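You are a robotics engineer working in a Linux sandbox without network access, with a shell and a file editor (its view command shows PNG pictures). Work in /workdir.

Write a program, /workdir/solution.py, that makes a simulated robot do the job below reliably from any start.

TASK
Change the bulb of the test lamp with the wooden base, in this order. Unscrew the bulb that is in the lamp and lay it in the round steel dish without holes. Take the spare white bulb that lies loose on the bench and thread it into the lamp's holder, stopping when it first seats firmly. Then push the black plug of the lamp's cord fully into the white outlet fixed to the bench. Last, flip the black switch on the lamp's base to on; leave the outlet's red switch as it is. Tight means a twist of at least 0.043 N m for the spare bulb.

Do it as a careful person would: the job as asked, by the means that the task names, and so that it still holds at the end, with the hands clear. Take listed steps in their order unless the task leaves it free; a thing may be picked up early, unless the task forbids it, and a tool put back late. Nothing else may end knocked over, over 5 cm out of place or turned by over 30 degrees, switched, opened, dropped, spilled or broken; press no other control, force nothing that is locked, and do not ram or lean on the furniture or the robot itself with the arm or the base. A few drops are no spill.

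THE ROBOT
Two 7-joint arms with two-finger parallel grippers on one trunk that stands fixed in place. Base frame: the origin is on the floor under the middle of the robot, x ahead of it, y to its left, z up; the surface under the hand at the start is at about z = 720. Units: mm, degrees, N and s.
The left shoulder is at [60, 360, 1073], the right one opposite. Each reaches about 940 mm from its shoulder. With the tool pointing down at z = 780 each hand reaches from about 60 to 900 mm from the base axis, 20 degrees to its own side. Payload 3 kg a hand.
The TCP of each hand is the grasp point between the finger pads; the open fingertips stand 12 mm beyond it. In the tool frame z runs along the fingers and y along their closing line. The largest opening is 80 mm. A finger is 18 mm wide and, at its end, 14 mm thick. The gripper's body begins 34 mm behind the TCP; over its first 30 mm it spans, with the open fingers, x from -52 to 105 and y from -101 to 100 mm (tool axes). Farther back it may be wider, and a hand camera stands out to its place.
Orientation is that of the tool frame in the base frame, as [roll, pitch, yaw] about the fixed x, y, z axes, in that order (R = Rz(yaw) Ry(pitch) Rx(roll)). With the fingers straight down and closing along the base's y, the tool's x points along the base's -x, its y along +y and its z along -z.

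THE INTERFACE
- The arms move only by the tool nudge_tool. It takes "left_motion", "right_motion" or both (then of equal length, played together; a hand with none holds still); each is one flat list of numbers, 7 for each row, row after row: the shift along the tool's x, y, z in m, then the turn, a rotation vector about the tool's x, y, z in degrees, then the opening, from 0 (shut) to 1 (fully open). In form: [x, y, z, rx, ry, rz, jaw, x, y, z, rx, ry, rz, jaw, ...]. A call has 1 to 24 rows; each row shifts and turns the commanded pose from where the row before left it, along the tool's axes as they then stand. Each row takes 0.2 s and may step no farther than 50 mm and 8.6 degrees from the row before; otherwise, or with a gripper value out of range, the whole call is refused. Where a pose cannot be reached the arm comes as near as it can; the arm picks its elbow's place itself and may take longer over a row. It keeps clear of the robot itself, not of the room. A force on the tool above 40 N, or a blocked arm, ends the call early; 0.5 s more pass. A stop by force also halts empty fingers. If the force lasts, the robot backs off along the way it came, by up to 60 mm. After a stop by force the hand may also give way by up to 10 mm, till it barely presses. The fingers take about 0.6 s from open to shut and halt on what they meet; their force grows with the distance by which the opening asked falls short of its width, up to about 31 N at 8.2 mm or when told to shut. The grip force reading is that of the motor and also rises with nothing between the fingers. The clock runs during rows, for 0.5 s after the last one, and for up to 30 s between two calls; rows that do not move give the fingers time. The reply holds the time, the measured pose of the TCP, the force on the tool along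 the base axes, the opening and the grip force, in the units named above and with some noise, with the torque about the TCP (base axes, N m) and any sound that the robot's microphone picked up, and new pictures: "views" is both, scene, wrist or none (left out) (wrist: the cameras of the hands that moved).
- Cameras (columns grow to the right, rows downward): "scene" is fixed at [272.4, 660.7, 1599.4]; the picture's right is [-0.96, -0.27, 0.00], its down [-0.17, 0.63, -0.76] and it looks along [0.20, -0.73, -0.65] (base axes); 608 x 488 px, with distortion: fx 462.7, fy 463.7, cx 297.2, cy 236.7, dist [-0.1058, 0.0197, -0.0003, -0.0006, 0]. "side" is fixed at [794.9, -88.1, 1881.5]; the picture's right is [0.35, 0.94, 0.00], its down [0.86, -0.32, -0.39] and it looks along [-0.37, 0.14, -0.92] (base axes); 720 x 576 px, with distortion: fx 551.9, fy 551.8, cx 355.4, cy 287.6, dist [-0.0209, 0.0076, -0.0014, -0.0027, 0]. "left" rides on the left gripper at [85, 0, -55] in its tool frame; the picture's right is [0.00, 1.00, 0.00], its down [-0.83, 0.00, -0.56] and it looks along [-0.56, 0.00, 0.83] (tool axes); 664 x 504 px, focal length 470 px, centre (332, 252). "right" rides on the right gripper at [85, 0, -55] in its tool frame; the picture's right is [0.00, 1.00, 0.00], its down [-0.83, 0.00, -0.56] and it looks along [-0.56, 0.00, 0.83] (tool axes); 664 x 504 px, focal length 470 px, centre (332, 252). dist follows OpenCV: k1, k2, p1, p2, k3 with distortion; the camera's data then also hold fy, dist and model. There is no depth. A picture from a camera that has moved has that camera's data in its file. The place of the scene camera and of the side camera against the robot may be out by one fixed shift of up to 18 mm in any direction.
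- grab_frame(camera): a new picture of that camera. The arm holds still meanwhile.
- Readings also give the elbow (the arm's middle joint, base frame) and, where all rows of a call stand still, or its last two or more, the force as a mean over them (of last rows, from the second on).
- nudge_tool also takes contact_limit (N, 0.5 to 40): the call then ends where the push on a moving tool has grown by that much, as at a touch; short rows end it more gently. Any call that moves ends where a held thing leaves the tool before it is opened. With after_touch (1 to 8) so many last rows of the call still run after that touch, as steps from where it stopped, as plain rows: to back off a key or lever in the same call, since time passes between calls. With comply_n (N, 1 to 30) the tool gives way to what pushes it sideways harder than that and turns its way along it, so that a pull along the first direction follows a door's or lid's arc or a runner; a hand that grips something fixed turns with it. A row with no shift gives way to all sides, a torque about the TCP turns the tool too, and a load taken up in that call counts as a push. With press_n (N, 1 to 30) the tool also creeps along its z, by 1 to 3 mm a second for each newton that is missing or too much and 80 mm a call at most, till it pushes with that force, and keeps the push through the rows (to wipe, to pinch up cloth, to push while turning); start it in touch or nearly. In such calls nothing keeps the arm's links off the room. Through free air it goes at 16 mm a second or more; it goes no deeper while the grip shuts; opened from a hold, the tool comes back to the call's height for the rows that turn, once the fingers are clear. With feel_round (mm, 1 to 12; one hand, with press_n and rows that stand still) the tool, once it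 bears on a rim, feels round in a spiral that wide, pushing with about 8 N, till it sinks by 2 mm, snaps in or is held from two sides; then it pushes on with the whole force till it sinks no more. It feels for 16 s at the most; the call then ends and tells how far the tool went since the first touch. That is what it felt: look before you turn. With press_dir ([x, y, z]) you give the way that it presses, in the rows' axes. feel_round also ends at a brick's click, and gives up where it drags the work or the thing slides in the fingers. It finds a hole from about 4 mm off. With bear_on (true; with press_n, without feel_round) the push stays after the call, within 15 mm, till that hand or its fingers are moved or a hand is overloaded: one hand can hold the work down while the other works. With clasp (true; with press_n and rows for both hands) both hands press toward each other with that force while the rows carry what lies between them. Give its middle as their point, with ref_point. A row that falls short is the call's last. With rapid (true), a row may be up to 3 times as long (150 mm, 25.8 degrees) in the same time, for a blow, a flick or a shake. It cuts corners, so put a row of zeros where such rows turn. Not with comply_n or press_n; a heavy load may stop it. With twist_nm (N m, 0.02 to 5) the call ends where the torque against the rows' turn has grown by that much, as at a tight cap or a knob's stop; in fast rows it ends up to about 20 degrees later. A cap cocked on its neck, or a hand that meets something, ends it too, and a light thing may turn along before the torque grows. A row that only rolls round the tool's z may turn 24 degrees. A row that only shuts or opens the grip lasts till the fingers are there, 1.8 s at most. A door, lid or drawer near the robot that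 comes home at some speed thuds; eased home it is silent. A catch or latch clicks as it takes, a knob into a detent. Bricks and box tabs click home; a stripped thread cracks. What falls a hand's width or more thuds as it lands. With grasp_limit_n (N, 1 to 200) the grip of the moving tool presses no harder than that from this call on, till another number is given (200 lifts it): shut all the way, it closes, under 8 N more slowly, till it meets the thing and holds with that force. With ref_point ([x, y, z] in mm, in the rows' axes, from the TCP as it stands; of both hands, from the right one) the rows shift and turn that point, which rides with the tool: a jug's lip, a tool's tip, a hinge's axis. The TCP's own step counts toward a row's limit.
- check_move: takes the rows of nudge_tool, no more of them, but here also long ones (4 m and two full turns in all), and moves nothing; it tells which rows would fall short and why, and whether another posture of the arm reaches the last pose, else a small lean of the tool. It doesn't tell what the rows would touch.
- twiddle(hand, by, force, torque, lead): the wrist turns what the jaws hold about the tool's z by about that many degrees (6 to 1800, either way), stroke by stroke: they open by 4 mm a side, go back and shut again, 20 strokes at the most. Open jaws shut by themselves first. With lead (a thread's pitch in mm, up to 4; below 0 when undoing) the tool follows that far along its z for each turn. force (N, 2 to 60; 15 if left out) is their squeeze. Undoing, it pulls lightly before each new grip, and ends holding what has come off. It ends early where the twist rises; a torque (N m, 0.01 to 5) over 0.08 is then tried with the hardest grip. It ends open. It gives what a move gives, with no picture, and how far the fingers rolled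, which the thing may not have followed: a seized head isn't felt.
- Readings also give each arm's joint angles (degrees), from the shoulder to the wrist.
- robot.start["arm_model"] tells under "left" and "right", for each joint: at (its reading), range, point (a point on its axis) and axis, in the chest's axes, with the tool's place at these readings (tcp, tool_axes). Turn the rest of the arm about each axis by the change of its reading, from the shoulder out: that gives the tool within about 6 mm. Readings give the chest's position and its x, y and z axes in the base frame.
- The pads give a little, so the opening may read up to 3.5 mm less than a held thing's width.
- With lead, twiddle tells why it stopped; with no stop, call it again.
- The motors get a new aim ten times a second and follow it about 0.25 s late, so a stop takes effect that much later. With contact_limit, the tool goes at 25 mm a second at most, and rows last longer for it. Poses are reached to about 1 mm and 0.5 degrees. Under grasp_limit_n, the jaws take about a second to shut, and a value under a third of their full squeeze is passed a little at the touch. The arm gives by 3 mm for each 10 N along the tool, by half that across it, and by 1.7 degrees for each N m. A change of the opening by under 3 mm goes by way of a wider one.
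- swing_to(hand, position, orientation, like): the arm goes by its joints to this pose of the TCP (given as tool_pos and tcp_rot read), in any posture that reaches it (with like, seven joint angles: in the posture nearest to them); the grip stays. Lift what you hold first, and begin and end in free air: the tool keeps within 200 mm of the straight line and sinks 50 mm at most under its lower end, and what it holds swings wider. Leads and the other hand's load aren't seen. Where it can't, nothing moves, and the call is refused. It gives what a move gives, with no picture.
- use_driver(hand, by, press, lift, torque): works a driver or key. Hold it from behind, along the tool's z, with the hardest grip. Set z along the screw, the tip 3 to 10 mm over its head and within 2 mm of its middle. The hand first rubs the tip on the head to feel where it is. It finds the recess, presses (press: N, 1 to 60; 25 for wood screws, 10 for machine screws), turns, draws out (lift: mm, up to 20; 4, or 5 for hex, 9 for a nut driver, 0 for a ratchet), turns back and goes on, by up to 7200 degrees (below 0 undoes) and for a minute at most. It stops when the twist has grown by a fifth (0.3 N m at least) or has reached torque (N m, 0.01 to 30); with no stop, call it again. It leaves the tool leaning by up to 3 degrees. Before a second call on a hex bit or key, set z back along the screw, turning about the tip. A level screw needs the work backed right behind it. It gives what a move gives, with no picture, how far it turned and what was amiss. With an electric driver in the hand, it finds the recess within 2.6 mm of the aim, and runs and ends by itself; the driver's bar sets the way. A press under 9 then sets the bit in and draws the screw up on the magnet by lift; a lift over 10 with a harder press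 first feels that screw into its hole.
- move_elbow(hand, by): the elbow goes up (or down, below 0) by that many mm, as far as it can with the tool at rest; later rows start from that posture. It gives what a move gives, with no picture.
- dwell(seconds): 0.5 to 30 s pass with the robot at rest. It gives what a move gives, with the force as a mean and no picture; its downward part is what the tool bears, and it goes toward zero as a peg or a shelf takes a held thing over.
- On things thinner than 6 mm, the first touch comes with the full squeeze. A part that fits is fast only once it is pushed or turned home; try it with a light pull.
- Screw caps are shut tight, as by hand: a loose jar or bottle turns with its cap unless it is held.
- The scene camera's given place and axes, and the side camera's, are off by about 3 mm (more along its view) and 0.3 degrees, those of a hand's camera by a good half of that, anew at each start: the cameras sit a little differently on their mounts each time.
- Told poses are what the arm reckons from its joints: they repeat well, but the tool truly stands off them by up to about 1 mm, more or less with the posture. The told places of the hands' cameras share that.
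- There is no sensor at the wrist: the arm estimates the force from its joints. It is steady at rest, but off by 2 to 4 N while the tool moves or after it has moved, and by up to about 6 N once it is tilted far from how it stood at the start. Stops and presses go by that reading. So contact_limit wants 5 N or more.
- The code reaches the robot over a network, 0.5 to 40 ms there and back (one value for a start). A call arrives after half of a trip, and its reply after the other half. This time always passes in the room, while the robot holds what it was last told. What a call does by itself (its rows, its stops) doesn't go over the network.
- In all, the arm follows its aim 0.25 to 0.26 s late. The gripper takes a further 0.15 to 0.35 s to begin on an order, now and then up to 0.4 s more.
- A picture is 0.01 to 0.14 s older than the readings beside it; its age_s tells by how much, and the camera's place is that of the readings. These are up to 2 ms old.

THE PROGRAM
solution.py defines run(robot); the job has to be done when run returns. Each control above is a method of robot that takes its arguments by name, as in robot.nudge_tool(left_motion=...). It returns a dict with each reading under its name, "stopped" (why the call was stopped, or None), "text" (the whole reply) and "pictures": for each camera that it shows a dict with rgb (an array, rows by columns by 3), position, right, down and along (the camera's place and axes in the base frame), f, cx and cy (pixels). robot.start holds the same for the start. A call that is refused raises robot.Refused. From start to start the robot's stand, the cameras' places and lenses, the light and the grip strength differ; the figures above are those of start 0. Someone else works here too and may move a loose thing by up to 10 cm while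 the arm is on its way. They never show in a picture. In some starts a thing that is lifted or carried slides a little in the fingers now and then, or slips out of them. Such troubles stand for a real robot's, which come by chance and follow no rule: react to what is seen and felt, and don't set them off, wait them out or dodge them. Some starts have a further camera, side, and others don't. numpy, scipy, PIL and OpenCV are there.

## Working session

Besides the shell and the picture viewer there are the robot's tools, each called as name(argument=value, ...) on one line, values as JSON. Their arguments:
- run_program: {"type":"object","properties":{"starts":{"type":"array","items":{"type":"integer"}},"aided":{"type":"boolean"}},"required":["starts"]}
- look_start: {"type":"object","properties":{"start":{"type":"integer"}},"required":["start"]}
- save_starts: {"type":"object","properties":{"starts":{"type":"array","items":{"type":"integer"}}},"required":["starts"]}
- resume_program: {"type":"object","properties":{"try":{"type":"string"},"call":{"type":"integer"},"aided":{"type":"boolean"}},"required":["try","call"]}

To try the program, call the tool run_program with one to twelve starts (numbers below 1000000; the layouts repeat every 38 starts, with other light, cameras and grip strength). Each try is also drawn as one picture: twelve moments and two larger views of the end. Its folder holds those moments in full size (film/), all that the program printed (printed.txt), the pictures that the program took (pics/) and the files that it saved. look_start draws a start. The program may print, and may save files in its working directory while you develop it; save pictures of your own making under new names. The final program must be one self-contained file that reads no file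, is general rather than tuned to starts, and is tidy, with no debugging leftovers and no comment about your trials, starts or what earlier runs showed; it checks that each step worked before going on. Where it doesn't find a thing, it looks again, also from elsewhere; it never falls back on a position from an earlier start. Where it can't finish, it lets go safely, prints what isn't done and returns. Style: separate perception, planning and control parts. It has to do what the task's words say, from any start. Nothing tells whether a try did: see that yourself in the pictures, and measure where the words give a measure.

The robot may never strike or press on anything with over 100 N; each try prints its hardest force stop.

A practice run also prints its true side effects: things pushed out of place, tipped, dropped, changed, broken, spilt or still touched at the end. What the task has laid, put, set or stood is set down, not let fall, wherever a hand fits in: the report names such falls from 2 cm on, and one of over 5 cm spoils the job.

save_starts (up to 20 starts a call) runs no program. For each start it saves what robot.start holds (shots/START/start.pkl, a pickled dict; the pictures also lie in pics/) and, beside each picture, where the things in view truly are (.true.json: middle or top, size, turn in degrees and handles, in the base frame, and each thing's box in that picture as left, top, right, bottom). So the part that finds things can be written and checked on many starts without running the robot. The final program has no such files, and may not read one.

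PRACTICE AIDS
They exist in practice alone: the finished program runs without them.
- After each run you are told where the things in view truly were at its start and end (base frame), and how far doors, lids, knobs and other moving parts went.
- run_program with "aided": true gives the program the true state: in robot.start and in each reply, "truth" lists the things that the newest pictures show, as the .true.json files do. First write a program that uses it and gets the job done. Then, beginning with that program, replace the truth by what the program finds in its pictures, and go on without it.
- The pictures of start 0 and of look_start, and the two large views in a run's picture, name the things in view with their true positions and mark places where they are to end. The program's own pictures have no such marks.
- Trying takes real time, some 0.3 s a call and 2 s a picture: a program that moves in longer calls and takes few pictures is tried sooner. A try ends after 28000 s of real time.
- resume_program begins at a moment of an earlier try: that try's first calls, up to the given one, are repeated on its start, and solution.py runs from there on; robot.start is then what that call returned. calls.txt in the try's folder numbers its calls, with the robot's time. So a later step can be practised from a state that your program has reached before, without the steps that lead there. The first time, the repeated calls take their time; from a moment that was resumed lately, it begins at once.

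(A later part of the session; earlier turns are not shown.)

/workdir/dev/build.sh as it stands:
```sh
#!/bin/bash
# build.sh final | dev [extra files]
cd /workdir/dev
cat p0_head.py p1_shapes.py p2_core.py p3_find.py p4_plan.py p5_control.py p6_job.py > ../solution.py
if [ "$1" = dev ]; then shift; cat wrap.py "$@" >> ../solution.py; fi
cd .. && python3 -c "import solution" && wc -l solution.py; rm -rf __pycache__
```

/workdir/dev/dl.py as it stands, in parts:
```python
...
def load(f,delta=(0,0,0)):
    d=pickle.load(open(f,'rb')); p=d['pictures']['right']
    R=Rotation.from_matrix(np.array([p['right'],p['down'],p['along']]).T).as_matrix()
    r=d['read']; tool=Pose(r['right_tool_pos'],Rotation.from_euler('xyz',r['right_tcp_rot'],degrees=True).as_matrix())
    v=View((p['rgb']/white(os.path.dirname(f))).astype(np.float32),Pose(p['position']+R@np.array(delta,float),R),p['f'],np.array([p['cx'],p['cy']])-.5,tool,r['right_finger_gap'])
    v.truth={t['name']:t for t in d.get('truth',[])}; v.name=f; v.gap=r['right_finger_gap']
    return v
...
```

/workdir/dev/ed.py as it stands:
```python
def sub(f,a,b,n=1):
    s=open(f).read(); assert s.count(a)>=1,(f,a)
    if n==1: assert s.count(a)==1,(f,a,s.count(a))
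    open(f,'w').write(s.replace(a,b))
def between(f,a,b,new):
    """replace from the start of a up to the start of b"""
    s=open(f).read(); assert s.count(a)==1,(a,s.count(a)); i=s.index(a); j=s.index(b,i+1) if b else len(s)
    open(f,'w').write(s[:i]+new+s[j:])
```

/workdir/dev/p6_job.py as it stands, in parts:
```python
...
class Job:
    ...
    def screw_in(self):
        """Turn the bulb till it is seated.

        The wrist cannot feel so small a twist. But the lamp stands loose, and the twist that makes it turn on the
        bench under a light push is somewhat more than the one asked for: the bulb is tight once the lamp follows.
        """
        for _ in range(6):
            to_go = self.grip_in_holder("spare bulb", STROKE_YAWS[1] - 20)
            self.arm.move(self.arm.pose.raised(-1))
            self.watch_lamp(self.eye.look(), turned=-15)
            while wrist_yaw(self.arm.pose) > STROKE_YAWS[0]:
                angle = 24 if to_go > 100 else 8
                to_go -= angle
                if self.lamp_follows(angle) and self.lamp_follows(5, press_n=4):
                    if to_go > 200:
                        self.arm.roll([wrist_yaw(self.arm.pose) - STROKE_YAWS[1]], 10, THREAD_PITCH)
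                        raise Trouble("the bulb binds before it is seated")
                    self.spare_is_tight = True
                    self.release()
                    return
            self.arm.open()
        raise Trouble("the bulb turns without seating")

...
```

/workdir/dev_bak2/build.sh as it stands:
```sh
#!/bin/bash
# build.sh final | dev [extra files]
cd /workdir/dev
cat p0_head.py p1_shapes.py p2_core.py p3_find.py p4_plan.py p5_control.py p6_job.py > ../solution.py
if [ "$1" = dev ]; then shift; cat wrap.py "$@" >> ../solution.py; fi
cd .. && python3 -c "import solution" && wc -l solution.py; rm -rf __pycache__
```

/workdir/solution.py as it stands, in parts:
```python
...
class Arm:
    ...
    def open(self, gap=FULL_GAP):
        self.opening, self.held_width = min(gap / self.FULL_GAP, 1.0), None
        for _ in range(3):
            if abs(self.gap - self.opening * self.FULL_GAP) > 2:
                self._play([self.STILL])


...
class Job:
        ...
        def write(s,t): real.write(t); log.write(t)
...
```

```bash
cd /workdir/dev; cat > /tmp/e.py <<'E'
import sys,glob; sys.path.insert(0,'/workdir/dev')
from ed import *
sub('p6_job.py','bench under a light push is somewhat more than the one asked for: the bulb is tight once the lamp follows.','bench under a light push is well above the one asked for: the bulb is tight once the lamp follows.')
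F=sorted(glob.glob('p[0-6]_*.py'))
for f in F:
    s=open(f).read().strip('\n')
    open(f,'w').write(s+('\n' if f==F[-1] else '\n\n\n'))
E
python3 /tmp/e.py; ./build.sh final; cd ..; awk 'length>120{print "long: "FNR}' solution.py; grep -nE " +$" solution.py; python3 - <<'E'
import ast,re,collections
src=open('/workdir/solution.py').read(); t=ast.parse(src)
words=collections.Counter(re.findall(r'\w+',src))
for n in ast.walk(t):
    if isinstance(n,(ast.FunctionDef,ast.ClassDef)) and words[n.name]<2 and not n.name.startswith('__'): print('unused',n.name)
    if isinstance(n,ast.Name) and isinstance(n.ctx,ast.Store) and words[n.id]<2: print('unused',n.id)
    if isinstance(n,ast.Attribute) and isinstance(n.ctx,ast.Store) and words[n.attr]<2: print('unused attr',n.attr)
    if isinstance(n,ast.FunctionDef):
        loads={x.id for x in ast.walk(n) if isinstance(x,ast.Name) and isinstance(x.ctx,ast.Load)}
        for a in [a.arg for a in n.args.args]+[x.id for x in ast.walk(n) if isinstance(x,ast.Name) and isinstance(x.ctx,ast.Store)]:
            if a not in loads and a not in('self','_'): print('unused local',n.name,a)
E
grep -nE "truth|pickle|[^._]open\(\"|INJECT|imwrite|TODO|print\(" solution.py; grep -nE "#" solution.py | grep -v -- "-----"; mkdir -p dev_bak3; cp dev/p*.py dev_bak3/; cp solution.py dev_bak3/solution_026.py; md5sum solution.py
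```

```text
1369 solution.py
unused run
1340:        print(f"Setback: {trouble}.")
1367:            print(f"Stopped, as {problem}. Not done: {', '.join(name for name, _ in steps[i:])}.")
1369:    print("Done: the old bulb lies in the dish, and the lamp is lit.")
19:# Geometry
94:# Shapes
105:# Lamp: origin on the bench under the holder's axis, the switch towards -x.
116:# Bulb: origin in the middle of the globe, the foot towards -z.
119:SEATED_HEIGHT, LOOSE_HEIGHT = 112.0, 117.4  # of the globe over the lamp's origin, at the two ends of the thread
126:# Plug: origin between the roots of the pins, which point along x; z is square to the flat sides.
136:# Outlet: origin on the bench under the middle between the holes, the red switch towards -y.
145:# Dish: origin on the bench under its middle.
218:# Perception
221:# For each tone, the mix of red, green and blue that falls most when passing out of a part of that tone.
559:# Planning
711:# Control
826:# The job
832:DAMPING = 0.7  # the share of a small error that one correction takes out, as the arm overshoots
857:    # Getting about and finding things
962:    # The lamp
1016:    # Either bulb
1045:    # The old bulb
1109:    # The spare bulb
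1199:    # The plug
1314:    # The switch
33c93595c00695ed6f8e1b583632225a  solution.py
```

```bash
cd /workdir; md5sum solution.py dev_bak3/solution_026.py; ls runs | tail -3
```

```text
33c93595c00695ed6f8e1b583632225a  solution.py
33c93595c00695ed6f8e1b583632225a  dev_bak3/solution_026.py
025_start3
025_start5
025_start6
```

run_program(starts=[380,383,386,389,392,381,382,400,777,5005,12344,99999])

```text
start 380: the program ran to its end; ended at 230 s after 242 calls; force stops 0; side effects: none; picture: runs/026_start380/film.png
truly, at the start (base frame, mm): test lamp middle [695.0, -130.0, 751.0], turned -90.0 degrees; lamp bulb middle [700.0, -130.0, 812.0], turned -90.0 degrees; parts dish top [480.0, 190.0, 734.0], turned -90.0 degrees; black lamp plug middle [535.0, -59.0, 727.0], turned -150.0 degrees; bench outlet middle [907.0, 19.0, 927.0], turned -90.0 degrees; lamp switch middle [656.0, -130.0, 755.0], turned to -12.0 degrees (shut -12.0, open 12.0)
truly, at the end (base frame, mm): test lamp middle [695.0, -130.0, 751.0], turned -98.0 degrees; lamp bulb middle [472.0, 159.0, 758.0], turned -99.0 degrees; parts dish top [480.0, 190.0, 734.0], turned -90.0 degrees; black lamp plug middle [620.0, 50.0, 766.0], turned -90.0 degrees; bench outlet middle [907.0, 19.0, 927.0], turned -90.0 degrees; lamp switch middle [658.0, -125.0, 755.0], turned to 12.0 degrees (shut -12.0, open 12.0); spare bulb middle [700.0, -131.0, 812.0], turned 82.0 degrees; lamp cord middle [572.0, -135.0, 747.0]; outlet switch middle [621.0, -2.0, 759.0], turned to 12.0 degrees (shut -12.0, open 12.0); insulating tape roll middle [340.0, -250.0, 729.0], turned -90.0 degrees; kitchen scale tare button middle [684.0, -395.0, 739.0], slid to -0.0 (shut 0.0, open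 2.0); kitchen scale middle [770.0, -340.0, 729.0], turned -90.0 degrees; steel parts dish middle [480.0, 190.0, 741.0], turned -90.0 degrees
truly, parts that move: lamp switch turns from -12 (shut) to 12 (open) degrees: -12 at the start, -12 to 12 on the way, 12 at the end; outlet switch turns from -12 (shut) to 12 (open) degrees: 12 at the start, 12 to 12 on the way, 12 at the end; kitchen scale tare button slides from 0 (shut) to 2 (open) mm: -0 at the start, -0 to -0 on the way, -0 at the end; black-plug drawer slides from 0 (shut) to 117 (open) mm: 0 at the start, 0 to 0 on the way, 0 at the end; blue-plug drawer slides from 0 (shut) to 117 (open) mm: 0 at the start, 0 to 0 on the way, 0 at the end; passed-goods drawer slides from 0 (shut) to 117 (open) mm: 0 at the start, 0 to 0 on the way, 0 at the end; grey-plug drawer slides from 0 (shut) to 117 (open) mm: 0 at the start, 0 to 0 on the way, 0 at the end; green-plug drawer slides from 0 (shut) to 117 (open) mm: 0 at the start, 0 to 0 on the way, 0 at the end
Done: the old bulb lies in the dish, and the lamp is lit.

start 383: the program ran to its end; ended at 226 s after 248 calls; force stops 0; side effects: none; picture: runs/026_start383/film.png
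truly, at the start (base frame, mm): test lamp middle [695.0, -130.0, 751.0], turned -90.0 degrees; lamp bulb middle [700.0, -130.0, 812.0], turned -90.0 degrees; parts dish top [480.0, 190.0, 734.0], turned -90.0 degrees; black lamp plug middle [535.0, -59.0, 727.0], turned -150.0 degrees; bench outlet middle [907.0, 19.0, 927.0], turned -90.0 degrees; lamp switch middle [656.0, -130.0, 755.0], turned to -12.0 degrees (shut -12.0, open 12.0)
truly, at the end (base frame, mm): test lamp middle [696.0, -129.0, 751.0], turned -98.0 degrees; lamp bulb middle [477.0, 191.0, 758.0], turned -98.0 degrees; parts dish top [480.0, 190.0, 734.0], turned -90.0 degrees; black lamp plug middle [620.0, 50.0, 766.0], turned -90.0 degrees; bench outlet middle [907.0, 19.0, 927.0], turned -90.0 degrees; lamp switch middle [659.0, -124.0, 755.0], turned to 12.0 degrees (shut -12.0, open 12.0); spare bulb middle [701.0, -130.0, 812.0], turned 82.0 degrees; lamp cord middle [574.0, -138.0, 747.0]; outlet switch middle [621.0, -2.0, 759.0], turned to 12.0 degrees (shut -12.0, open 12.0); insulating tape roll middle [340.0, -250.0, 729.0], turned -90.0 degrees; kitchen scale tare button middle [684.0, -395.0, 739.0], slid to -0.0 (shut 0.0, open 2.0); kitchen scale middle [770.0, -340.0, 729.0], turned -90.0 degrees; steel parts dish middle [480.0, 190.0, 741.0], turned -90.0 degrees
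truly, parts that move: lamp switch turns from -12 (shut) to 12 (open) degrees: -12 at the start, -12 to 12 on the way, 12 at the end; outlet switch turns from -12 (shut) to 12 (open) degrees: 12 at the start, 12 to 12 on the way, 12 at the end; kitchen scale tare button slides from 0 (shut) to 2 (open) mm: -0 at the start, -0 to -0 on the way, -0 at the end; black-plug drawer slides from 0 (shut) to 117 (open) mm: 0 at the start, 0 to 0 on the way, 0 at the end; blue-plug drawer slides from 0 (shut) to 117 (open) mm: 0 at the start, 0 to 0 on the way, 0 at the end; grey-plug drawer slides from 0 (shut) to 117 (open) mm: 0 at the start, 0 to 0 on the way, 0 at the end; passed-goods drawer slides from 0 (shut) to 117 (open) mm: 0 at the start, 0 to 0 on the way, 0 at the end; green-plug drawer slides from 0 (shut) to 117 (open) mm: 0 at the start, 0 to 0 on the way, 0 at the end
Done: the old bulb lies in the dish, and the lamp is lit.

start 386: the program ran to its end; ended at 227 s after 241 calls; force stops 0; side effects: none; picture: runs/026_start386/film.png
truly, at the start (base frame, mm): test lamp middle [695.0, -130.0, 751.0], turned -90.0 degrees; lamp bulb middle [700.0, -130.0, 812.0], turned -90.0 degrees; parts dish top [480.0, 190.0, 734.0], turned -90.0 degrees; black lamp plug middle [535.0, -59.0, 727.0], turned -150.0 degrees; bench outlet middle [907.0, 19.0, 927.0], turned -90.0 degrees; lamp switch middle [656.0, -130.0, 755.0], turned to -12.0 degrees (shut -12.0, open 12.0)
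truly, at the end (base frame, mm): test lamp middle [695.0, -129.0, 751.0], turned -98.0 degrees; lamp bulb middle [477.0, 191.0, 758.0], turned -100.0 degrees; parts dish top [480.0, 190.0, 734.0], turned -90.0 degrees; black lamp plug middle [620.0, 50.0, 766.0], turned -90.0 degrees; bench outlet middle [907.0, 19.0, 927.0], turned -90.0 degrees; lamp switch middle [658.0, -124.0, 755.0], turned to 12.0 degrees (shut -12.0, open 12.0); spare bulb middle [700.0, -130.0, 812.0], turned 81.0 degrees; lamp cord middle [573.0, -138.0, 747.0]; outlet switch middle [621.0, -2.0, 759.0], turned to 12.0 degrees (shut -12.0, open 12.0); insulating tape roll middle [340.0, -250.0, 729.0], turned -90.0 degrees; kitchen scale tare button middle [684.0, -395.0, 739.0], slid to -0.0 (shut 0.0, open 2.0); kitchen scale middle [770.0, -340.0, 729.0], turned -90.0 degrees; steel parts dish middle [480.0, 190.0, 741.0], turned -90.0 degrees
truly, parts that move: lamp switch turns from -12 (shut) to 12 (open) degrees: -12 at the start, -12 to 12 on the way, 12 at the end; outlet switch turns from -12 (shut) to 12 (open) degrees: 12 at the start, 12 to 12 on the way, 12 at the end; kitchen scale tare button slides from 0 (shut) to 2 (open) mm: -0 at the start, -0 to -0 on the way, -0 at the end; black-plug drawer slides from 0 (shut) to 117 (open) mm: 0 at the start, 0 to 0 on the way, 0 at the end; blue-plug drawer slides from 0 (shut) to 117 (open) mm: 0 at the start, 0 to 0 on the way, 0 at the end; passed-goods drawer slides from 0 (shut) to 117 (open) mm: 0 at the start, 0 to 0 on the way, 0 at the end; grey-plug drawer slides from 0 (shut) to 117 (open) mm: 0 at the start, 0 to 0 on the way, 0 at the end; green-plug drawer slides from 0 (shut) to 117 (open) mm: 0 at the start, 0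 to 0 on the way, 0 at the end
Done: the old bulb lies in the dish, and the lamp is lit.

start 389: the program ran to its end; ended at 231 s after 248 calls; force stops 0; side effects: none; picture: runs/026_start389/film.png
truly, at the start (base frame, mm): test lamp middle [695.0, -130.0, 751.0], turned -90.0 degrees; lamp bulb middle [700.0, -130.0, 812.0], turned -90.0 degrees; parts dish top [480.0, 190.0, 734.0], turned -90.0 degrees; black lamp plug middle [535.0, -59.0, 727.0], turned -150.0 degrees; bench outlet middle [907.0, 19.0, 927.0], turned -90.0 degrees; lamp switch middle [656.0, -130.0, 755.0], turned to -12.0 degrees (shut -12.0, open 12.0)
truly, at the end (base frame, mm): test lamp middle [697.0, -130.0, 751.0], turned -104.0 degrees; lamp bulb middle [477.0, 194.0, 758.0], turned -98.0 degrees; parts dish top [480.0, 190.0, 734.0], turned -90.0 degrees; black lamp plug middle [620.0, 51.0, 766.0], turned -90.0 degrees; bench outlet middle [907.0, 19.0, 927.0], turned -90.0 degrees; lamp switch middle [661.0, -121.0, 755.0], turned to 12.0 degrees (shut -12.0, open 12.0); spare bulb middle [702.0, -131.0, 812.0], turned 75.0 degrees; lamp cord middle [568.0, -134.0, 747.0]; outlet switch middle [621.0, -2.0, 759.0], turned to 12.0 degrees (shut -12.0, open 12.0); insulating tape roll middle [340.0, -250.0, 729.0], turned -90.0 degrees; kitchen scale tare button middle [684.0, -395.0, 739.0], slid to -0.0 (shut 0.0, open 2.0); kitchen scale middle [770.0, -340.0, 729.0], turned -90.0 degrees; top bench drawer middle [485.0, -230.0, 586.0], slid to 0.0 (shut 0.0, open 414.0); steel parts dish middle [480.0, 190.0, 741.0], turned -90.0 degrees
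truly, parts that move: lamp switch turns from -12 (shut) to 12 (open) degrees: -12 at the start, -12 to 12 on the way, 12 at the end; outlet switch turns from -12 (shut) to 12 (open) degrees: 12 at the start, 12 to 12 on the way, 12 at the end; kitchen scale tare button slides from 0 (shut) to 2 (open) mm: -0 at the start, -0 to -0 on the way, -0 at the end; black-plug drawer slides from 0 (shut) to 117 (open) mm: 0 at the start, 0 to 0 on the way, 0 at the end; blue-plug drawer slides from 0 (shut) to 117 (open) mm: 0 at the start, 0 to 0 on the way, 0 at the end; grey-plug drawer slides from 0 (shut) to 117 (open) mm: 0 at the start, 0 to 0 on the way, 0 at the end; passed-goods drawer slides from 0 (shut) to 117 (open) mm: 0 at the start, 0 to 0 on the way, 0 at the end; green-plug drawer slides from 0 (shut) to 117 (open) mm: 0 at the start, 0 to 0 on the way, 0 at the end
Done: the old bulb lies in the dish, and the lamp is lit.

start 392: the program ran to its end; ended at 243 s after 250 calls; force stops 0; side effects: none; picture: runs/026_start392/film.png
truly, at the start (base frame, mm): test lamp middle [695.0, -130.0, 751.0], turned -90.0 degrees; lamp bulb middle [700.0, -130.0, 812.0], turned -90.0 degrees; parts dish top [480.0, 190.0, 734.0], turned -90.0 degrees; black lamp plug middle [535.0, -59.0, 727.0], turned -150.0 degrees; bench outlet middle [907.0, 19.0, 927.0], turned -90.0 degrees; lamp switch middle [656.0, -130.0, 755.0], turned to -12.0 degrees (shut -12.0, open 12.0)
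truly, at the end (base frame, mm): test lamp middle [695.0, -129.0, 751.0], turned -98.0 degrees; lamp bulb middle [477.0, 189.0, 758.0], turned -100.0 degrees; parts dish top [480.0, 190.0, 734.0], turned -90.0 degrees; black lamp plug middle [620.0, 51.0, 766.0], turned -90.0 degrees; bench outlet middle [907.0, 19.0, 927.0], turned -90.0 degrees; lamp switch middle [658.0, -124.0, 755.0], turned to 12.0 degrees (shut -12.0, open 12.0); spare bulb middle [700.0, -129.0, 812.0], turned 83.0 degrees; lamp cord middle [573.0, -137.0, 747.0]; outlet switch middle [621.0, -2.0, 759.0], turned to 12.0 degrees (shut -12.0, open 12.0); insulating tape roll middle [340.0, -250.0, 729.0], turned -90.0 degrees; kitchen scale tare button middle [684.0, -395.0, 739.0], slid to -0.0 (shut 0.0, open 2.0); kitchen scale middle [770.0, -340.0, 729.0], turned -90.0 degrees; steel parts dish middle [480.0, 190.0, 741.0], turned -90.0 degrees
truly, parts that move: lamp switch turns from -12 (shut) to 12 (open) degrees: -12 at the start, -12 to 12 on the way, 12 at the end; outlet switch turns from -12 (shut) to 12 (open) degrees: 12 at the start, 12 to 12 on the way, 12 at the end; kitchen scale tare button slides from 0 (shut) to 2 (open) mm: -0 at the start, -0 to -0 on the way, -0 at the end; black-plug drawer slides from 0 (shut) to 117 (open) mm: 0 at the start, 0 to 0 on the way, 0 at the end; blue-plug drawer slides from 0 (shut) to 117 (open) mm: 0 at the start, 0 to 0 on the way, 0 at the end; grey-plug drawer slides from 0 (shut) to 117 (open) mm: 0 at the start, 0 to 0 on the way, 0 at the end; passed-goods drawer slides from 0 (shut) to 117 (open) mm: 0 at the start, 0 to 0 on the way, 0 at the end; green-plug drawer slides from 0 (shut) to 117 (open) mm: 0 at the start, 0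 to 0 on the way, 0 at the end
Done: the old bulb lies in the dish, and the lamp is lit.

start 381: the program ran to its end; ended at 231 s after 250 calls; force stops 0; side effects: none; picture: runs/026_start381/film.png
truly, at the start (base frame, mm): test lamp middle [695.0, -230.0, 751.0], turned -90.0 degrees; lamp bulb middle [700.0, -230.0, 812.0], turned -90.0 degrees; parts dish top [480.0, 90.0, 734.0], turned -90.0 degrees; black lamp plug middle [535.0, -159.0, 727.0], turned -150.0 degrees; bench outlet middle [907.0, -81.0, 927.0], turned -90.0 degrees; lamp switch middle [656.0, -230.0, 755.0], turned to -12.0 degrees (shut -12.0, open 12.0)
truly, at the end (base frame, mm): test lamp middle [696.0, -230.0, 751.0], turned -98.0 degrees; lamp bulb middle [479.0, 96.0, 758.0], turned -102.0 degrees; parts dish top [480.0, 90.0, 734.0], turned -90.0 degrees; black lamp plug middle [620.0, -50.0, 766.0], turned -90.0 degrees; bench outlet middle [907.0, -81.0, 927.0], turned -90.0 degrees; lamp switch middle [659.0, -224.0, 755.0], turned to 12.0 degrees (shut -12.0, open 12.0); spare bulb middle [701.0, -230.0, 812.0], turned 73.0 degrees; lamp cord middle [572.0, -236.0, 747.0]; outlet switch middle [621.0, -102.0, 759.0], turned to 12.0 degrees (shut -12.0, open 12.0); insulating tape roll middle [340.0, -350.0, 729.0], turned -90.0 degrees; kitchen scale tare button middle [684.0, -495.0, 739.0], slid to -0.0 (shut 0.0, open 2.0); kitchen scale middle [770.0, -440.0, 729.0], turned -90.0 degrees; steel parts dish middle [480.0, 90.0, 741.0], turned -90.0 degrees
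truly, parts that move: lamp switch turns from -12 (shut) to 12 (open) degrees: -12 at the start, -12 to 12 on the way, 12 at the end; outlet switch turns from -12 (shut) to 12 (open) degrees: 12 at the start, 12 to 12 on the way, 12 at the end; kitchen scale tare button slides from 0 (shut) to 2 (open) mm: -0 at the start, -0 to -0 on the way, -0 at the end; black-plug drawer slides from 0 (shut) to 117 (open) mm: 0 at the start, 0 to 0 on the way, 0 at the end; blue-plug drawer slides from 0 (shut) to 117 (open) mm: 0 at the start, 0 to 0 on the way, 0 at the end; passed-goods drawer slides from 0 (shut) to 117 (open) mm: 0 at the start, 0 to 0 on the way, 0 at the end; grey-plug drawer slides from 0 (shut) to 117 (open) mm: 0 at the start, 0 to 0 on the way, 0 at the end; green-plug drawer slides from 0 (shut) to 117 (open) mm: 0 at the start, 0 to 0 on the way, 0 at the end
Done: the old bulb lies in the dish, and the lamp is lit.

start 382: the program ran to its end; ended at 233 s after 246 calls; force stops 0; side effects: none; picture: runs/026_start382/film.png
truly, at the start (base frame, mm): test lamp middle [695.0, -180.0, 751.0], turned -90.0 degrees; lamp bulb middle [700.0, -180.0, 812.0], turned -90.0 degrees; parts dish top [480.0, 140.0, 734.0], turned -90.0 degrees; black lamp plug middle [535.0, -109.0, 727.0], turned -150.0 degrees; bench outlet middle [907.0, -31.0, 927.0], turned -90.0 degrees; lamp switch middle [656.0, -180.0, 755.0], turned to -12.0 degrees (shut -12.0, open 12.0)
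truly, at the end (base frame, mm): test lamp middle [694.0, -179.0, 751.0], turned -99.0 degrees; lamp bulb middle [476.0, 144.0, 758.0], turned -99.0 degrees; parts dish top [480.0, 140.0, 734.0], turned -90.0 degrees; black lamp plug middle [620.0, 0.0, 766.0], turned -90.0 degrees; bench outlet middle [907.0, -31.0, 927.0], turned -90.0 degrees; lamp switch middle [657.0, -173.0, 755.0], turned to 12.0 degrees (shut -12.0, open 12.0); spare bulb middle [699.0, -180.0, 812.0], turned 81.0 degrees; lamp cord middle [571.0, -186.0, 747.0]; outlet switch middle [621.0, -52.0, 759.0], turned to 12.0 degrees (shut -12.0, open 12.0); insulating tape roll middle [340.0, -300.0, 729.0], turned -90.0 degrees; kitchen scale tare button middle [684.0, -445.0, 739.0], slid to -0.0 (shut 0.0, open 2.0); kitchen scale middle [770.0, -390.0, 729.0], turned -90.0 degrees; steel parts dish middle [480.0, 140.0, 741.0], turned -90.0 degrees
truly, parts that move: lamp switch turns from -12 (shut) to 12 (open) degrees: -12 at the start, -12 to 12 on the way, 12 at the end; outlet switch turns from -12 (shut) to 12 (open) degrees: 12 at the start, 12 to 12 on the way, 12 at the end; kitchen scale tare button slides from 0 (shut) to 2 (open) mm: -0 at the start, -0 to -0 on the way, -0 at the end; black-plug drawer slides from 0 (shut) to 117 (open) mm: 0 at the start, 0 to 0 on the way, 0 at the end; blue-plug drawer slides from 0 (shut) to 117 (open) mm: 0 at the start, 0 to 0 on the way, 0 at the end; grey-plug drawer slides from 0 (shut) to 117 (open) mm: 0 at the start, 0 to 0 on the way, 0 at the end; passed-goods drawer slides from 0 (shut) to 117 (open) mm: 0 at the start, 0 to 0 on the way, 0 at the end; green-plug drawer slides from 0 (shut) to 117 (open) mm: 0 at the start, 0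 to 0 on the way, 0 at the end
Done: the old bulb lies in the dish, and the lamp is lit.

start 400: the program ran to its end; ended at 248 s after 246 calls; force stops 0; side effects: none; picture: runs/026_start400/film.png
truly, at the start (base frame, mm): test lamp middle [695.0, -230.0, 751.0], turned -90.0 degrees; lamp bulb middle [700.0, -230.0, 812.0], turned -90.0 degrees; parts dish top [480.0, 90.0, 734.0], turned -90.0 degrees; black lamp plug middle [535.0, -159.0, 727.0], turned -150.0 degrees; bench outlet middle [907.0, -81.0, 927.0], turned -90.0 degrees; lamp switch middle [656.0, -230.0, 755.0], turned to -12.0 degrees (shut -12.0, open 12.0)
truly, at the end (base frame, mm): test lamp middle [697.0, -229.0, 751.0], turned -97.0 degrees; lamp bulb middle [477.0, 92.0, 758.0], turned -99.0 degrees; parts dish top [480.0, 90.0, 734.0], turned -90.0 degrees; black lamp plug middle [620.0, -49.0, 766.0], turned -90.0 degrees; bench outlet middle [907.0, -81.0, 927.0], turned -90.0 degrees; lamp switch middle [660.0, -224.0, 755.0], turned to 12.0 degrees (shut -12.0, open 12.0); spare bulb middle [702.0, -229.0, 812.0], turned 75.0 degrees; lamp cord middle [575.0, -240.0, 747.0]; outlet switch middle [620.0, -102.0, 759.0], turned to 12.0 degrees (shut -12.0, open 12.0); insulating tape roll middle [340.0, -350.0, 729.0], turned -90.0 degrees; kitchen scale tare button middle [684.0, -495.0, 739.0], slid to -0.0 (shut 0.0, open 2.0); kitchen scale middle [770.0, -440.0, 729.0], turned -90.0 degrees; steel parts dish middle [480.0, 90.0, 741.0], turned -90.0 degrees
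truly, parts that move: lamp switch turns from -12 (shut) to 12 (open) degrees: -12 at the start, -12 to 12 on the way, 12 at the end; outlet switch turns from -12 (shut) to 12 (open) degrees: 12 at the start, 12 to 12 on the way, 12 at the end; kitchen scale tare button slides from 0 (shut) to 2 (open) mm: -0 at the start, -0 to -0 on the way, -0 at the end; black-plug drawer slides from 0 (shut) to 117 (open) mm: 0 at the start, 0 to 0 on the way, 0 at the end; blue-plug drawer slides from 0 (shut) to 117 (open) mm: 0 at the start, 0 to 0 on the way, 0 at the end; grey-plug drawer slides from 0 (shut) to 117 (open) mm: 0 at the start, 0 to 0 on the way, 0 at the end; passed-goods drawer slides from 0 (shut) to 117 (open) mm: 0 at the start, 0 to 0 on the way, 0 at the end; green-plug drawer slides from 0 (shut) to 117 (open) mm: 0 at the start, 0 to 0 on the way, 0 at the end
Done: the old bulb lies in the dish, and the lamp is lit.

start 777: the program ran to its end; ended at 246 s after 258 calls; force stops 0; side effects: none; picture: runs/026_start777/film.png
truly, at the start (base frame, mm): test lamp middle [695.0, -180.0, 751.0], turned -90.0 degrees; lamp bulb middle [700.0, -180.0, 812.0], turned -90.0 degrees; parts dish top [480.0, 140.0, 734.0], turned -90.0 degrees; black lamp plug middle [535.0, -109.0, 727.0], turned -150.0 degrees; bench outlet middle [907.0, -31.0, 927.0], turned -90.0 degrees; lamp switch middle [656.0, -180.0, 755.0], turned to -12.0 degrees (shut -12.0, open 12.0)
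truly, at the end (base frame, mm): test lamp middle [694.0, -179.0, 751.0], turned -98.0 degrees; lamp bulb middle [476.0, 144.0, 758.0], turned -96.0 degrees; parts dish top [480.0, 140.0, 734.0], turned -90.0 degrees; black lamp plug middle [620.0, 0.0, 766.0], turned -90.0 degrees; bench outlet middle [907.0, -31.0, 927.0], turned -90.0 degrees; lamp switch middle [657.0, -173.0, 755.0], turned to 11.9 degrees (shut -12.0, open 12.0); spare bulb middle [699.0, -180.0, 812.0], turned 79.0 degrees; lamp cord middle [573.0, -187.0, 747.0]; outlet switch middle [621.0, -52.0, 759.0], turned to 12.0 degrees (shut -12.0, open 12.0); insulating tape roll middle [340.0, -300.0, 729.0], turned -90.0 degrees; kitchen scale tare button middle [684.0, -445.0, 739.0], slid to -0.0 (shut 0.0, open 2.0); kitchen scale middle [770.0, -390.0, 729.0], turned -90.0 degrees; steel parts dish middle [480.0, 140.0, 741.0], turned -90.0 degrees
truly, parts that move: lamp switch turns from -12 (shut) to 12 (open) degrees: -12 at the start, -12 to 12 on the way, 11.9 at the end; outlet switch turns from -12 (shut) to 12 (open) degrees: 12 at the start, 12 to 12 on the way, 12 at the end; kitchen scale tare button slides from 0 (shut) to 2 (open) mm: -0 at the start, -0 to -0 on the way, -0 at the end; black-plug drawer slides from 0 (shut) to 117 (open) mm: 0 at the start, 0 to 0 on the way, 0 at the end; blue-plug drawer slides from 0 (shut) to 117 (open) mm: 0 at the start, 0 to 0 on the way, 0 at the end; grey-plug drawer slides from 0 (shut) to 117 (open) mm: 0 at the start, 0 to 0 on the way, 0 at the end; passed-goods drawer slides from 0 (shut) to 117 (open) mm: 0 at the start, 0 to 0 on the way, 0 at the end; green-plug drawer slides from 0 (shut) to 117 (open) mm: 0 at the start,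 0 to 0 on the way, 0 at the end
Done: the old bulb lies in the dish, and the lamp is lit.

start 5005: the program ran to its end; ended at 239 s after 259 calls; force stops 0; side effects: none; picture: runs/026_start5005/film.png
truly, at the start (base frame, mm): test lamp middle [695.0, -180.0, 751.0], turned -90.0 degrees; lamp bulb middle [700.0, -180.0, 812.0], turned -90.0 degrees; parts dish top [480.0, 140.0, 734.0], turned -90.0 degrees; black lamp plug middle [535.0, -109.0, 727.0], turned -150.0 degrees; bench outlet middle [907.0, -31.0, 927.0], turned -90.0 degrees; lamp switch middle [656.0, -180.0, 755.0], turned to -12.0 degrees (shut -12.0, open 12.0)
truly, at the end (base frame, mm): test lamp middle [696.0, -179.0, 751.0], turned -98.0 degrees; lamp bulb middle [477.0, 144.0, 758.0], turned -97.0 degrees; parts dish top [480.0, 140.0, 734.0], turned -90.0 degrees; black lamp plug middle [620.0, 0.0, 766.0], turned -90.0 degrees; bench outlet middle [907.0, -31.0, 927.0], turned -90.0 degrees; lamp switch middle [659.0, -174.0, 755.0], turned to 12.0 degrees (shut -12.0, open 12.0); spare bulb middle [701.0, -180.0, 812.0], turned 81.0 degrees; lamp cord middle [574.0, -190.0, 747.0]; outlet switch middle [621.0, -52.0, 759.0], turned to 12.0 degrees (shut -12.0, open 12.0); insulating tape roll middle [340.0, -300.0, 729.0], turned -90.0 degrees; kitchen scale tare button middle [684.0, -445.0, 739.0], slid to -0.0 (shut 0.0, open 2.0); kitchen scale middle [770.0, -390.0, 729.0], turned -90.0 degrees; steel parts dish middle [480.0, 140.0, 741.0], turned -90.0 degrees
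truly, parts that move: lamp switch turns from -12 (shut) to 12 (open) degrees: -12 at the start, -12 to 12 on the way, 12 at the end; outlet switch turns from -12 (shut) to 12 (open) degrees: 12 at the start, 12 to 12 on the way, 12 at the end; kitchen scale tare button slides from 0 (shut) to 2 (open) mm: -0 at the start, -0 to -0 on the way, -0 at the end; black-plug drawer slides from 0 (shut) to 117 (open) mm: 0 at the start, 0 to 0 on the way, 0 at the end; blue-plug drawer slides from 0 (shut) to 117 (open) mm: 0 at the start, 0 to 0 on the way, 0 at the end; grey-plug drawer slides from 0 (shut) to 117 (open) mm: 0 at the start, 0 to 0 on the way, 0 at the end; passed-goods drawer slides from 0 (shut) to 117 (open) mm: 0 at the start, 0 to 0 on the way, 0 at the end; green-plug drawer slides from 0 (shut) to 117 (open) mm: 0 at the start, 0 to 0 on the way, 0 at the end
Done: the old bulb lies in the dish, and the lamp is lit.

start 12344: the program ran to its end; ended at 237 s after 248 calls; force stops 0; side effects: none; picture: runs/026_start12344/film.png
truly, at the start (base frame, mm): test lamp middle [695.0, -230.0, 751.0], turned -90.0 degrees; lamp bulb middle [700.0, -230.0, 812.0], turned -90.0 degrees; parts dish top [480.0, 90.0, 734.0], turned -90.0 degrees; black lamp plug middle [535.0, -159.0, 727.0], turned -150.0 degrees; bench outlet middle [907.0, -81.0, 927.0], turned -90.0 degrees; lamp switch middle [656.0, -230.0, 755.0], turned to -12.0 degrees (shut -12.0, open 12.0)
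truly, at the end (base frame, mm): test lamp middle [697.0, -230.0, 751.0], turned -99.0 degrees; lamp bulb middle [477.0, 97.0, 758.0], turned -96.0 degrees; parts dish top [480.0, 90.0, 734.0], turned -90.0 degrees; black lamp plug middle [620.0, -49.0, 766.0], turned -90.0 degrees; bench outlet middle [907.0, -81.0, 927.0], turned -90.0 degrees; lamp switch middle [660.0, -224.0, 755.0], turned to 12.0 degrees (shut -12.0, open 12.0); spare bulb middle [702.0, -230.0, 812.0], turned 76.0 degrees; lamp cord middle [573.0, -237.0, 747.0]; outlet switch middle [621.0, -102.0, 759.0], turned to 12.0 degrees (shut -12.0, open 12.0); insulating tape roll middle [340.0, -350.0, 729.0], turned -90.0 degrees; kitchen scale tare button middle [684.0, -495.0, 739.0], slid to -0.0 (shut 0.0, open 2.0); kitchen scale middle [770.0, -440.0, 729.0], turned -90.0 degrees; top bench drawer middle [485.0, -330.0, 586.0], slid to 0.0 (shut 0.0, open 414.0); steel parts dish middle [480.0, 90.0, 741.0], turned -90.0 degrees
truly, parts that move: lamp switch turns from -12 (shut) to 12 (open) degrees: -12 at the start, -12 to 12 on the way, 12 at the end; outlet switch turns from -12 (shut) to 12 (open) degrees: 12 at the start, 12 to 12 on the way, 12 at the end; kitchen scale tare button slides from 0 (shut) to 2 (open) mm: -0 at the start, -0 to -0 on the way, -0 at the end; black-plug drawer slides from 0 (shut) to 117 (open) mm: 0 at the start, 0 to 0 on the way, 0 at the end; blue-plug drawer slides from 0 (shut) to 117 (open) mm: 0 at the start, 0 to 0 on the way, 0 at the end; grey-plug drawer slides from 0 (shut) to 117 (open) mm: 0 at the start, 0 to 0 on the way, 0 at the end; passed-goods drawer slides from 0 (shut) to 117 (open) mm: 0 at the start, 0 to 0 on the way, 0 at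 the end; green-plug drawer slides from 0 (shut) to 117 (open) mm: 0 at the start, 0 to 0 on the way, 0 at the end
Done: the old bulb lies in the dish, and the lamp is lit.

start 99999: the program ran to its end; ended at 226 s after 249 calls; force stops 0; side effects: none; picture: runs/026_start99999/film.png
truly, at the start (base frame, mm): test lamp middle [695.0, -180.0, 751.0], turned -90.0 degrees; lamp bulb middle [700.0, -180.0, 812.0], turned -90.0 degrees; parts dish top [480.0, 140.0, 734.0], turned -90.0 degrees; black lamp plug middle [535.0, -109.0, 727.0], turned -150.0 degrees; bench outlet middle [907.0, -31.0, 927.0], turned -90.0 degrees; lamp switch middle [656.0, -180.0, 755.0], turned to -12.0 degrees (shut -12.0, open 12.0)
truly, at the end (base frame, mm): test lamp middle [694.0, -178.0, 751.0], turned -98.0 degrees; lamp bulb middle [475.0, 127.0, 758.0], turned -95.0 degrees; parts dish top [480.0, 140.0, 734.0], turned -90.0 degrees; black lamp plug middle [620.0, 0.0, 766.0], turned -90.0 degrees; bench outlet middle [907.0, -31.0, 927.0], turned -90.0 degrees; lamp switch middle [657.0, -173.0, 755.0], turned to 12.0 degrees (shut -12.0, open 12.0); spare bulb middle [699.0, -179.0, 812.0], turned 82.0 degrees; lamp cord middle [572.0, -187.0, 747.0]; outlet switch middle [621.0, -52.0, 759.0], turned to 12.0 degrees (shut -12.0, open 12.0); insulating tape roll middle [340.0, -300.0, 729.0], turned -90.0 degrees; kitchen scale tare button middle [684.0, -445.0, 739.0], slid to -0.0 (shut 0.0, open 2.0); kitchen scale middle [770.0, -390.0, 729.0], turned -90.0 degrees; steel parts dish middle [480.0, 140.0, 741.0], turned -90.0 degrees
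truly, parts that move: lamp switch turns from -12 (shut) to 12 (open) degrees: -12 at the start, -12 to 12 on the way, 12 at the end; outlet switch turns from -12 (shut) to 12 (open) degrees: 12 at the start, 12 to 12 on the way, 12 at the end; kitchen scale tare button slides from 0 (shut) to 2 (open) mm: -0 at the start, -0 to -0 on the way, -0 at the end; black-plug drawer slides from 0 (shut) to 117 (open) mm: 0 at the start, 0 to 0 on the way, 0 at the end; blue-plug drawer slides from 0 (shut) to 117 (open) mm: 0 at the start, 0 to 0 on the way, 0 at the end; passed-goods drawer slides from 0 (shut) to 117 (open) mm: 0 at the start, 0 to 0 on the way, 0 at the end; grey-plug drawer slides from 0 (shut) to 117 (open) mm: 0 at the start, 0 to 0 on the way, 0 at the end; green-plug drawer slides from 0 (shut) to 117 (open) mm: 0 at the start, 0 to 0 on the way, 0 at the end
Done: the old bulb lies in the dish, and the lamp is lit.
```

```bash
cd /workdir; ls runs/026_start380 runs/026_start380/film; ls runs/026_start380/pics | head -100 | tr '\n' ' '; grep -n "" runs/026_start380/calls.txt | sed -n 60,110p | cut -c1-150
```

```text
runs/026_start380:
calls.txt
film
film.png
pics
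printed.txt
solution.py

runs/026_start380/film:
00_0s.png
01_23s.png
02_39s.png
03_53s.png
04_74s.png
05_90s.png
06_111s.png
07_133s.png
08_156s.png
09_174s.png
10_203s.png
11_230s.png
000_left.json 000_left.png 000_right.json 000_right.png 000_scene.json 000_scene.png 000_side.json 000_side.png 003_right.json 003_right.png 006_right.json 006_right.png 008_right.json 008_right.png 011_right.json 011_right.png 013_right.json 013_right.png 019_right.json 019_right.png 021_right.json 021_right.png 024_right.json 024_right.png 026_right.json 026_right.png 031_right.json 031_right.png 033_right.json 033_right.png 036_right.json 036_right.png 038_right.json 038_right.png 040_right.json 040_right.png 042_right.json 042_right.png 047_right.json 047_right.png 049_right.json 049_right.png 052_right.json 052_right.png 054_right.json 054_right.png 059_right.json 059_right.png 061_right.json 061_right.png 064_right.json 064_right.png 066_right.json 066_right.png 071_right.json 071_right.png 078_right.json 078_right.png 083_right.json 083_right.png 094_right.json 094_right.png 098_right.json 098_right.png 101_right.json 101_right.png 108_right.json 108_right.png 110_right.json 110_right.png 111_right.json 111_right.png 114_right.json 114_right.png 116_right.json 116_right.png 120_right.json 120_right.png 124_right.json 124_right.png 126_right.json 126_right.png 129_right.json 129_right.png 131_right.json 131_right.png 134_right.json 134_right.png 136_right.json 136_right.png 138_right.json 138_right.png 140_right.json 140_right.png 142_right.json 142_right.png 144_right.json 144_right.png 147_right.json 147_right.png 60:60 80.3 s check_move
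61:61 82.3 s nudge_tool
62:62 83.0 s nudge_tool
63:63 84.9 s nudge_tool
64:64 86.0 s nudge_tool
65:65 86.0 s grab_frame
66:66 87.4 s nudge_tool
67:67 87.4 s check_move
68:68 90.2 s nudge_tool
69:69 90.2 s grab_frame
70:70 90.3 s check_move
71:71 91.8 s nudge_tool
72:72 95.0 s nudge_tool
73:73 96.1 s nudge_tool
74:74 97.2 s nudge_tool
75:75 98.7 s nudge_tool
76:76 99.8 s nudge_tool
77:77 99.9 s check_move
78:78 101.0 s nudge_tool
79:79 101.0 s grab_frame
80:80 101.0 s check_move
81:81 103.2 s nudge_tool
82:82 103.2 s grab_frame
83:83 103.2 s check_move
84:84 105.1 s nudge_tool
85:85 105.1 s grab_frame
86:86 105.1 s check_move
87:87 106.3 s nudge_tool
88:88 111.5 s nudge_tool
89:89 113.2 s nudge_tool
90:90 114.1 s nudge_tool
91:91 114.1 s grab_frame
92:92 116.8 s nudge_tool
93:93 116.8 s grab_frame
94:94 116.8 s grab_frame
95:95 118.2 s nudge_tool
96:96 118.2 s grab_frame
97:97 119.2 s nudge_tool
98:98 119.2 s grab_frame
99:99 120.9 s nudge_tool
100:100 122.7 s nudge_tool
101:101 123.8 s nudge_tool
102:102 123.8 s grab_frame
103:103 125.0 s nudge_tool
104:104 126.7 s nudge_tool
105:105 126.7 s grab_frame
106:106 127.4 s nudge_tool
107:107 127.5 s grab_frame
108:108 129.6 s nudge_tool
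109:109 130.3 s nudge_tool
110:110 130.3 s grab_frame
```

View /workdir/runs/026_start380/film.png

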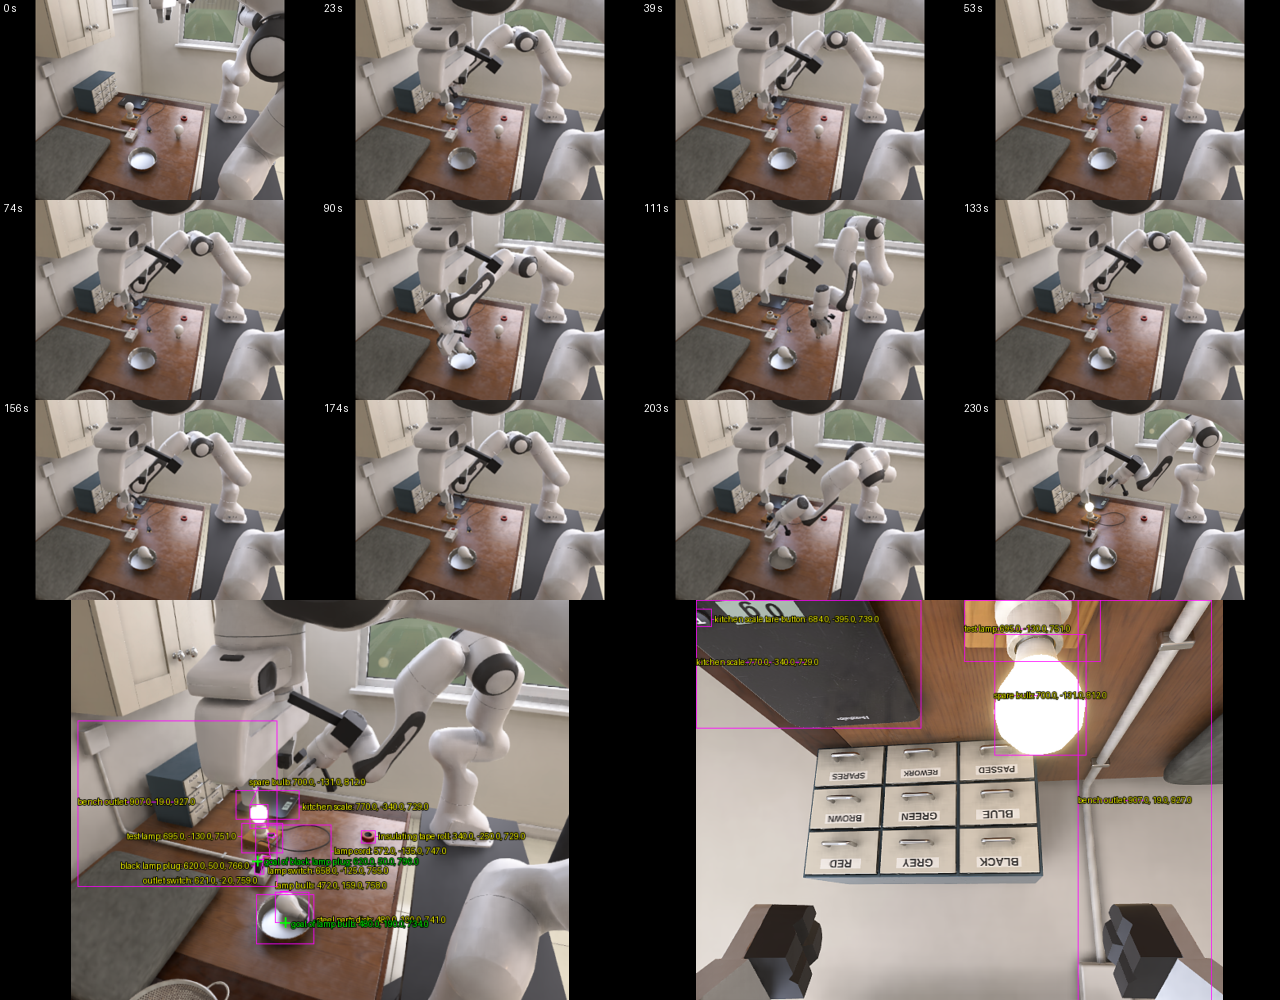

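```bash
cd /workdir; cat > /tmp/t.py <<'E'
import glob,json,cv2,numpy as np
rows=[]
for s in (380,99999,383):
    F=sorted(glob.glob('runs/026_start%d/pics/*_right.json'%s))[2:]
    P=[json.load(open(f))['position'] for f in F]
    ymax=max(p[1] for p in P[:30])
    idx=[i for i,p in enumerate(P[:30]) if p[1]>ymax-60]
    print(s,[(F[i][-14:],P[i]) for i in idx])
    ims=[cv2.resize(cv2.imread(F[i][:-5]+'.png'),(498,378)) for i in (idx[0]-1,idx[-2],idx[-1])]
    cv2.putText(ims[0],str(s),(5,20),0,.7,(0,255,255),2); rows.append(np.hstack(ims))
cv2.imwrite('/tmp/m.png',np.vstack(rows))
E
python3 /tmp/t.py
```

```text
380 [('083_right.json', [447.2, 190.8, 922.6]), ('094_right.json', [434.2, 191.8, 994.2])]
99999 [('081_right.json', [441.4, 141.3, 922.0]), ('092_right.json', [431.6, 140.0, 995.0])]
383 [('076_right.json', [450.2, 191.7, 919.7]), ('088_right.json', [436.4, 191.4, 996.4])]
```

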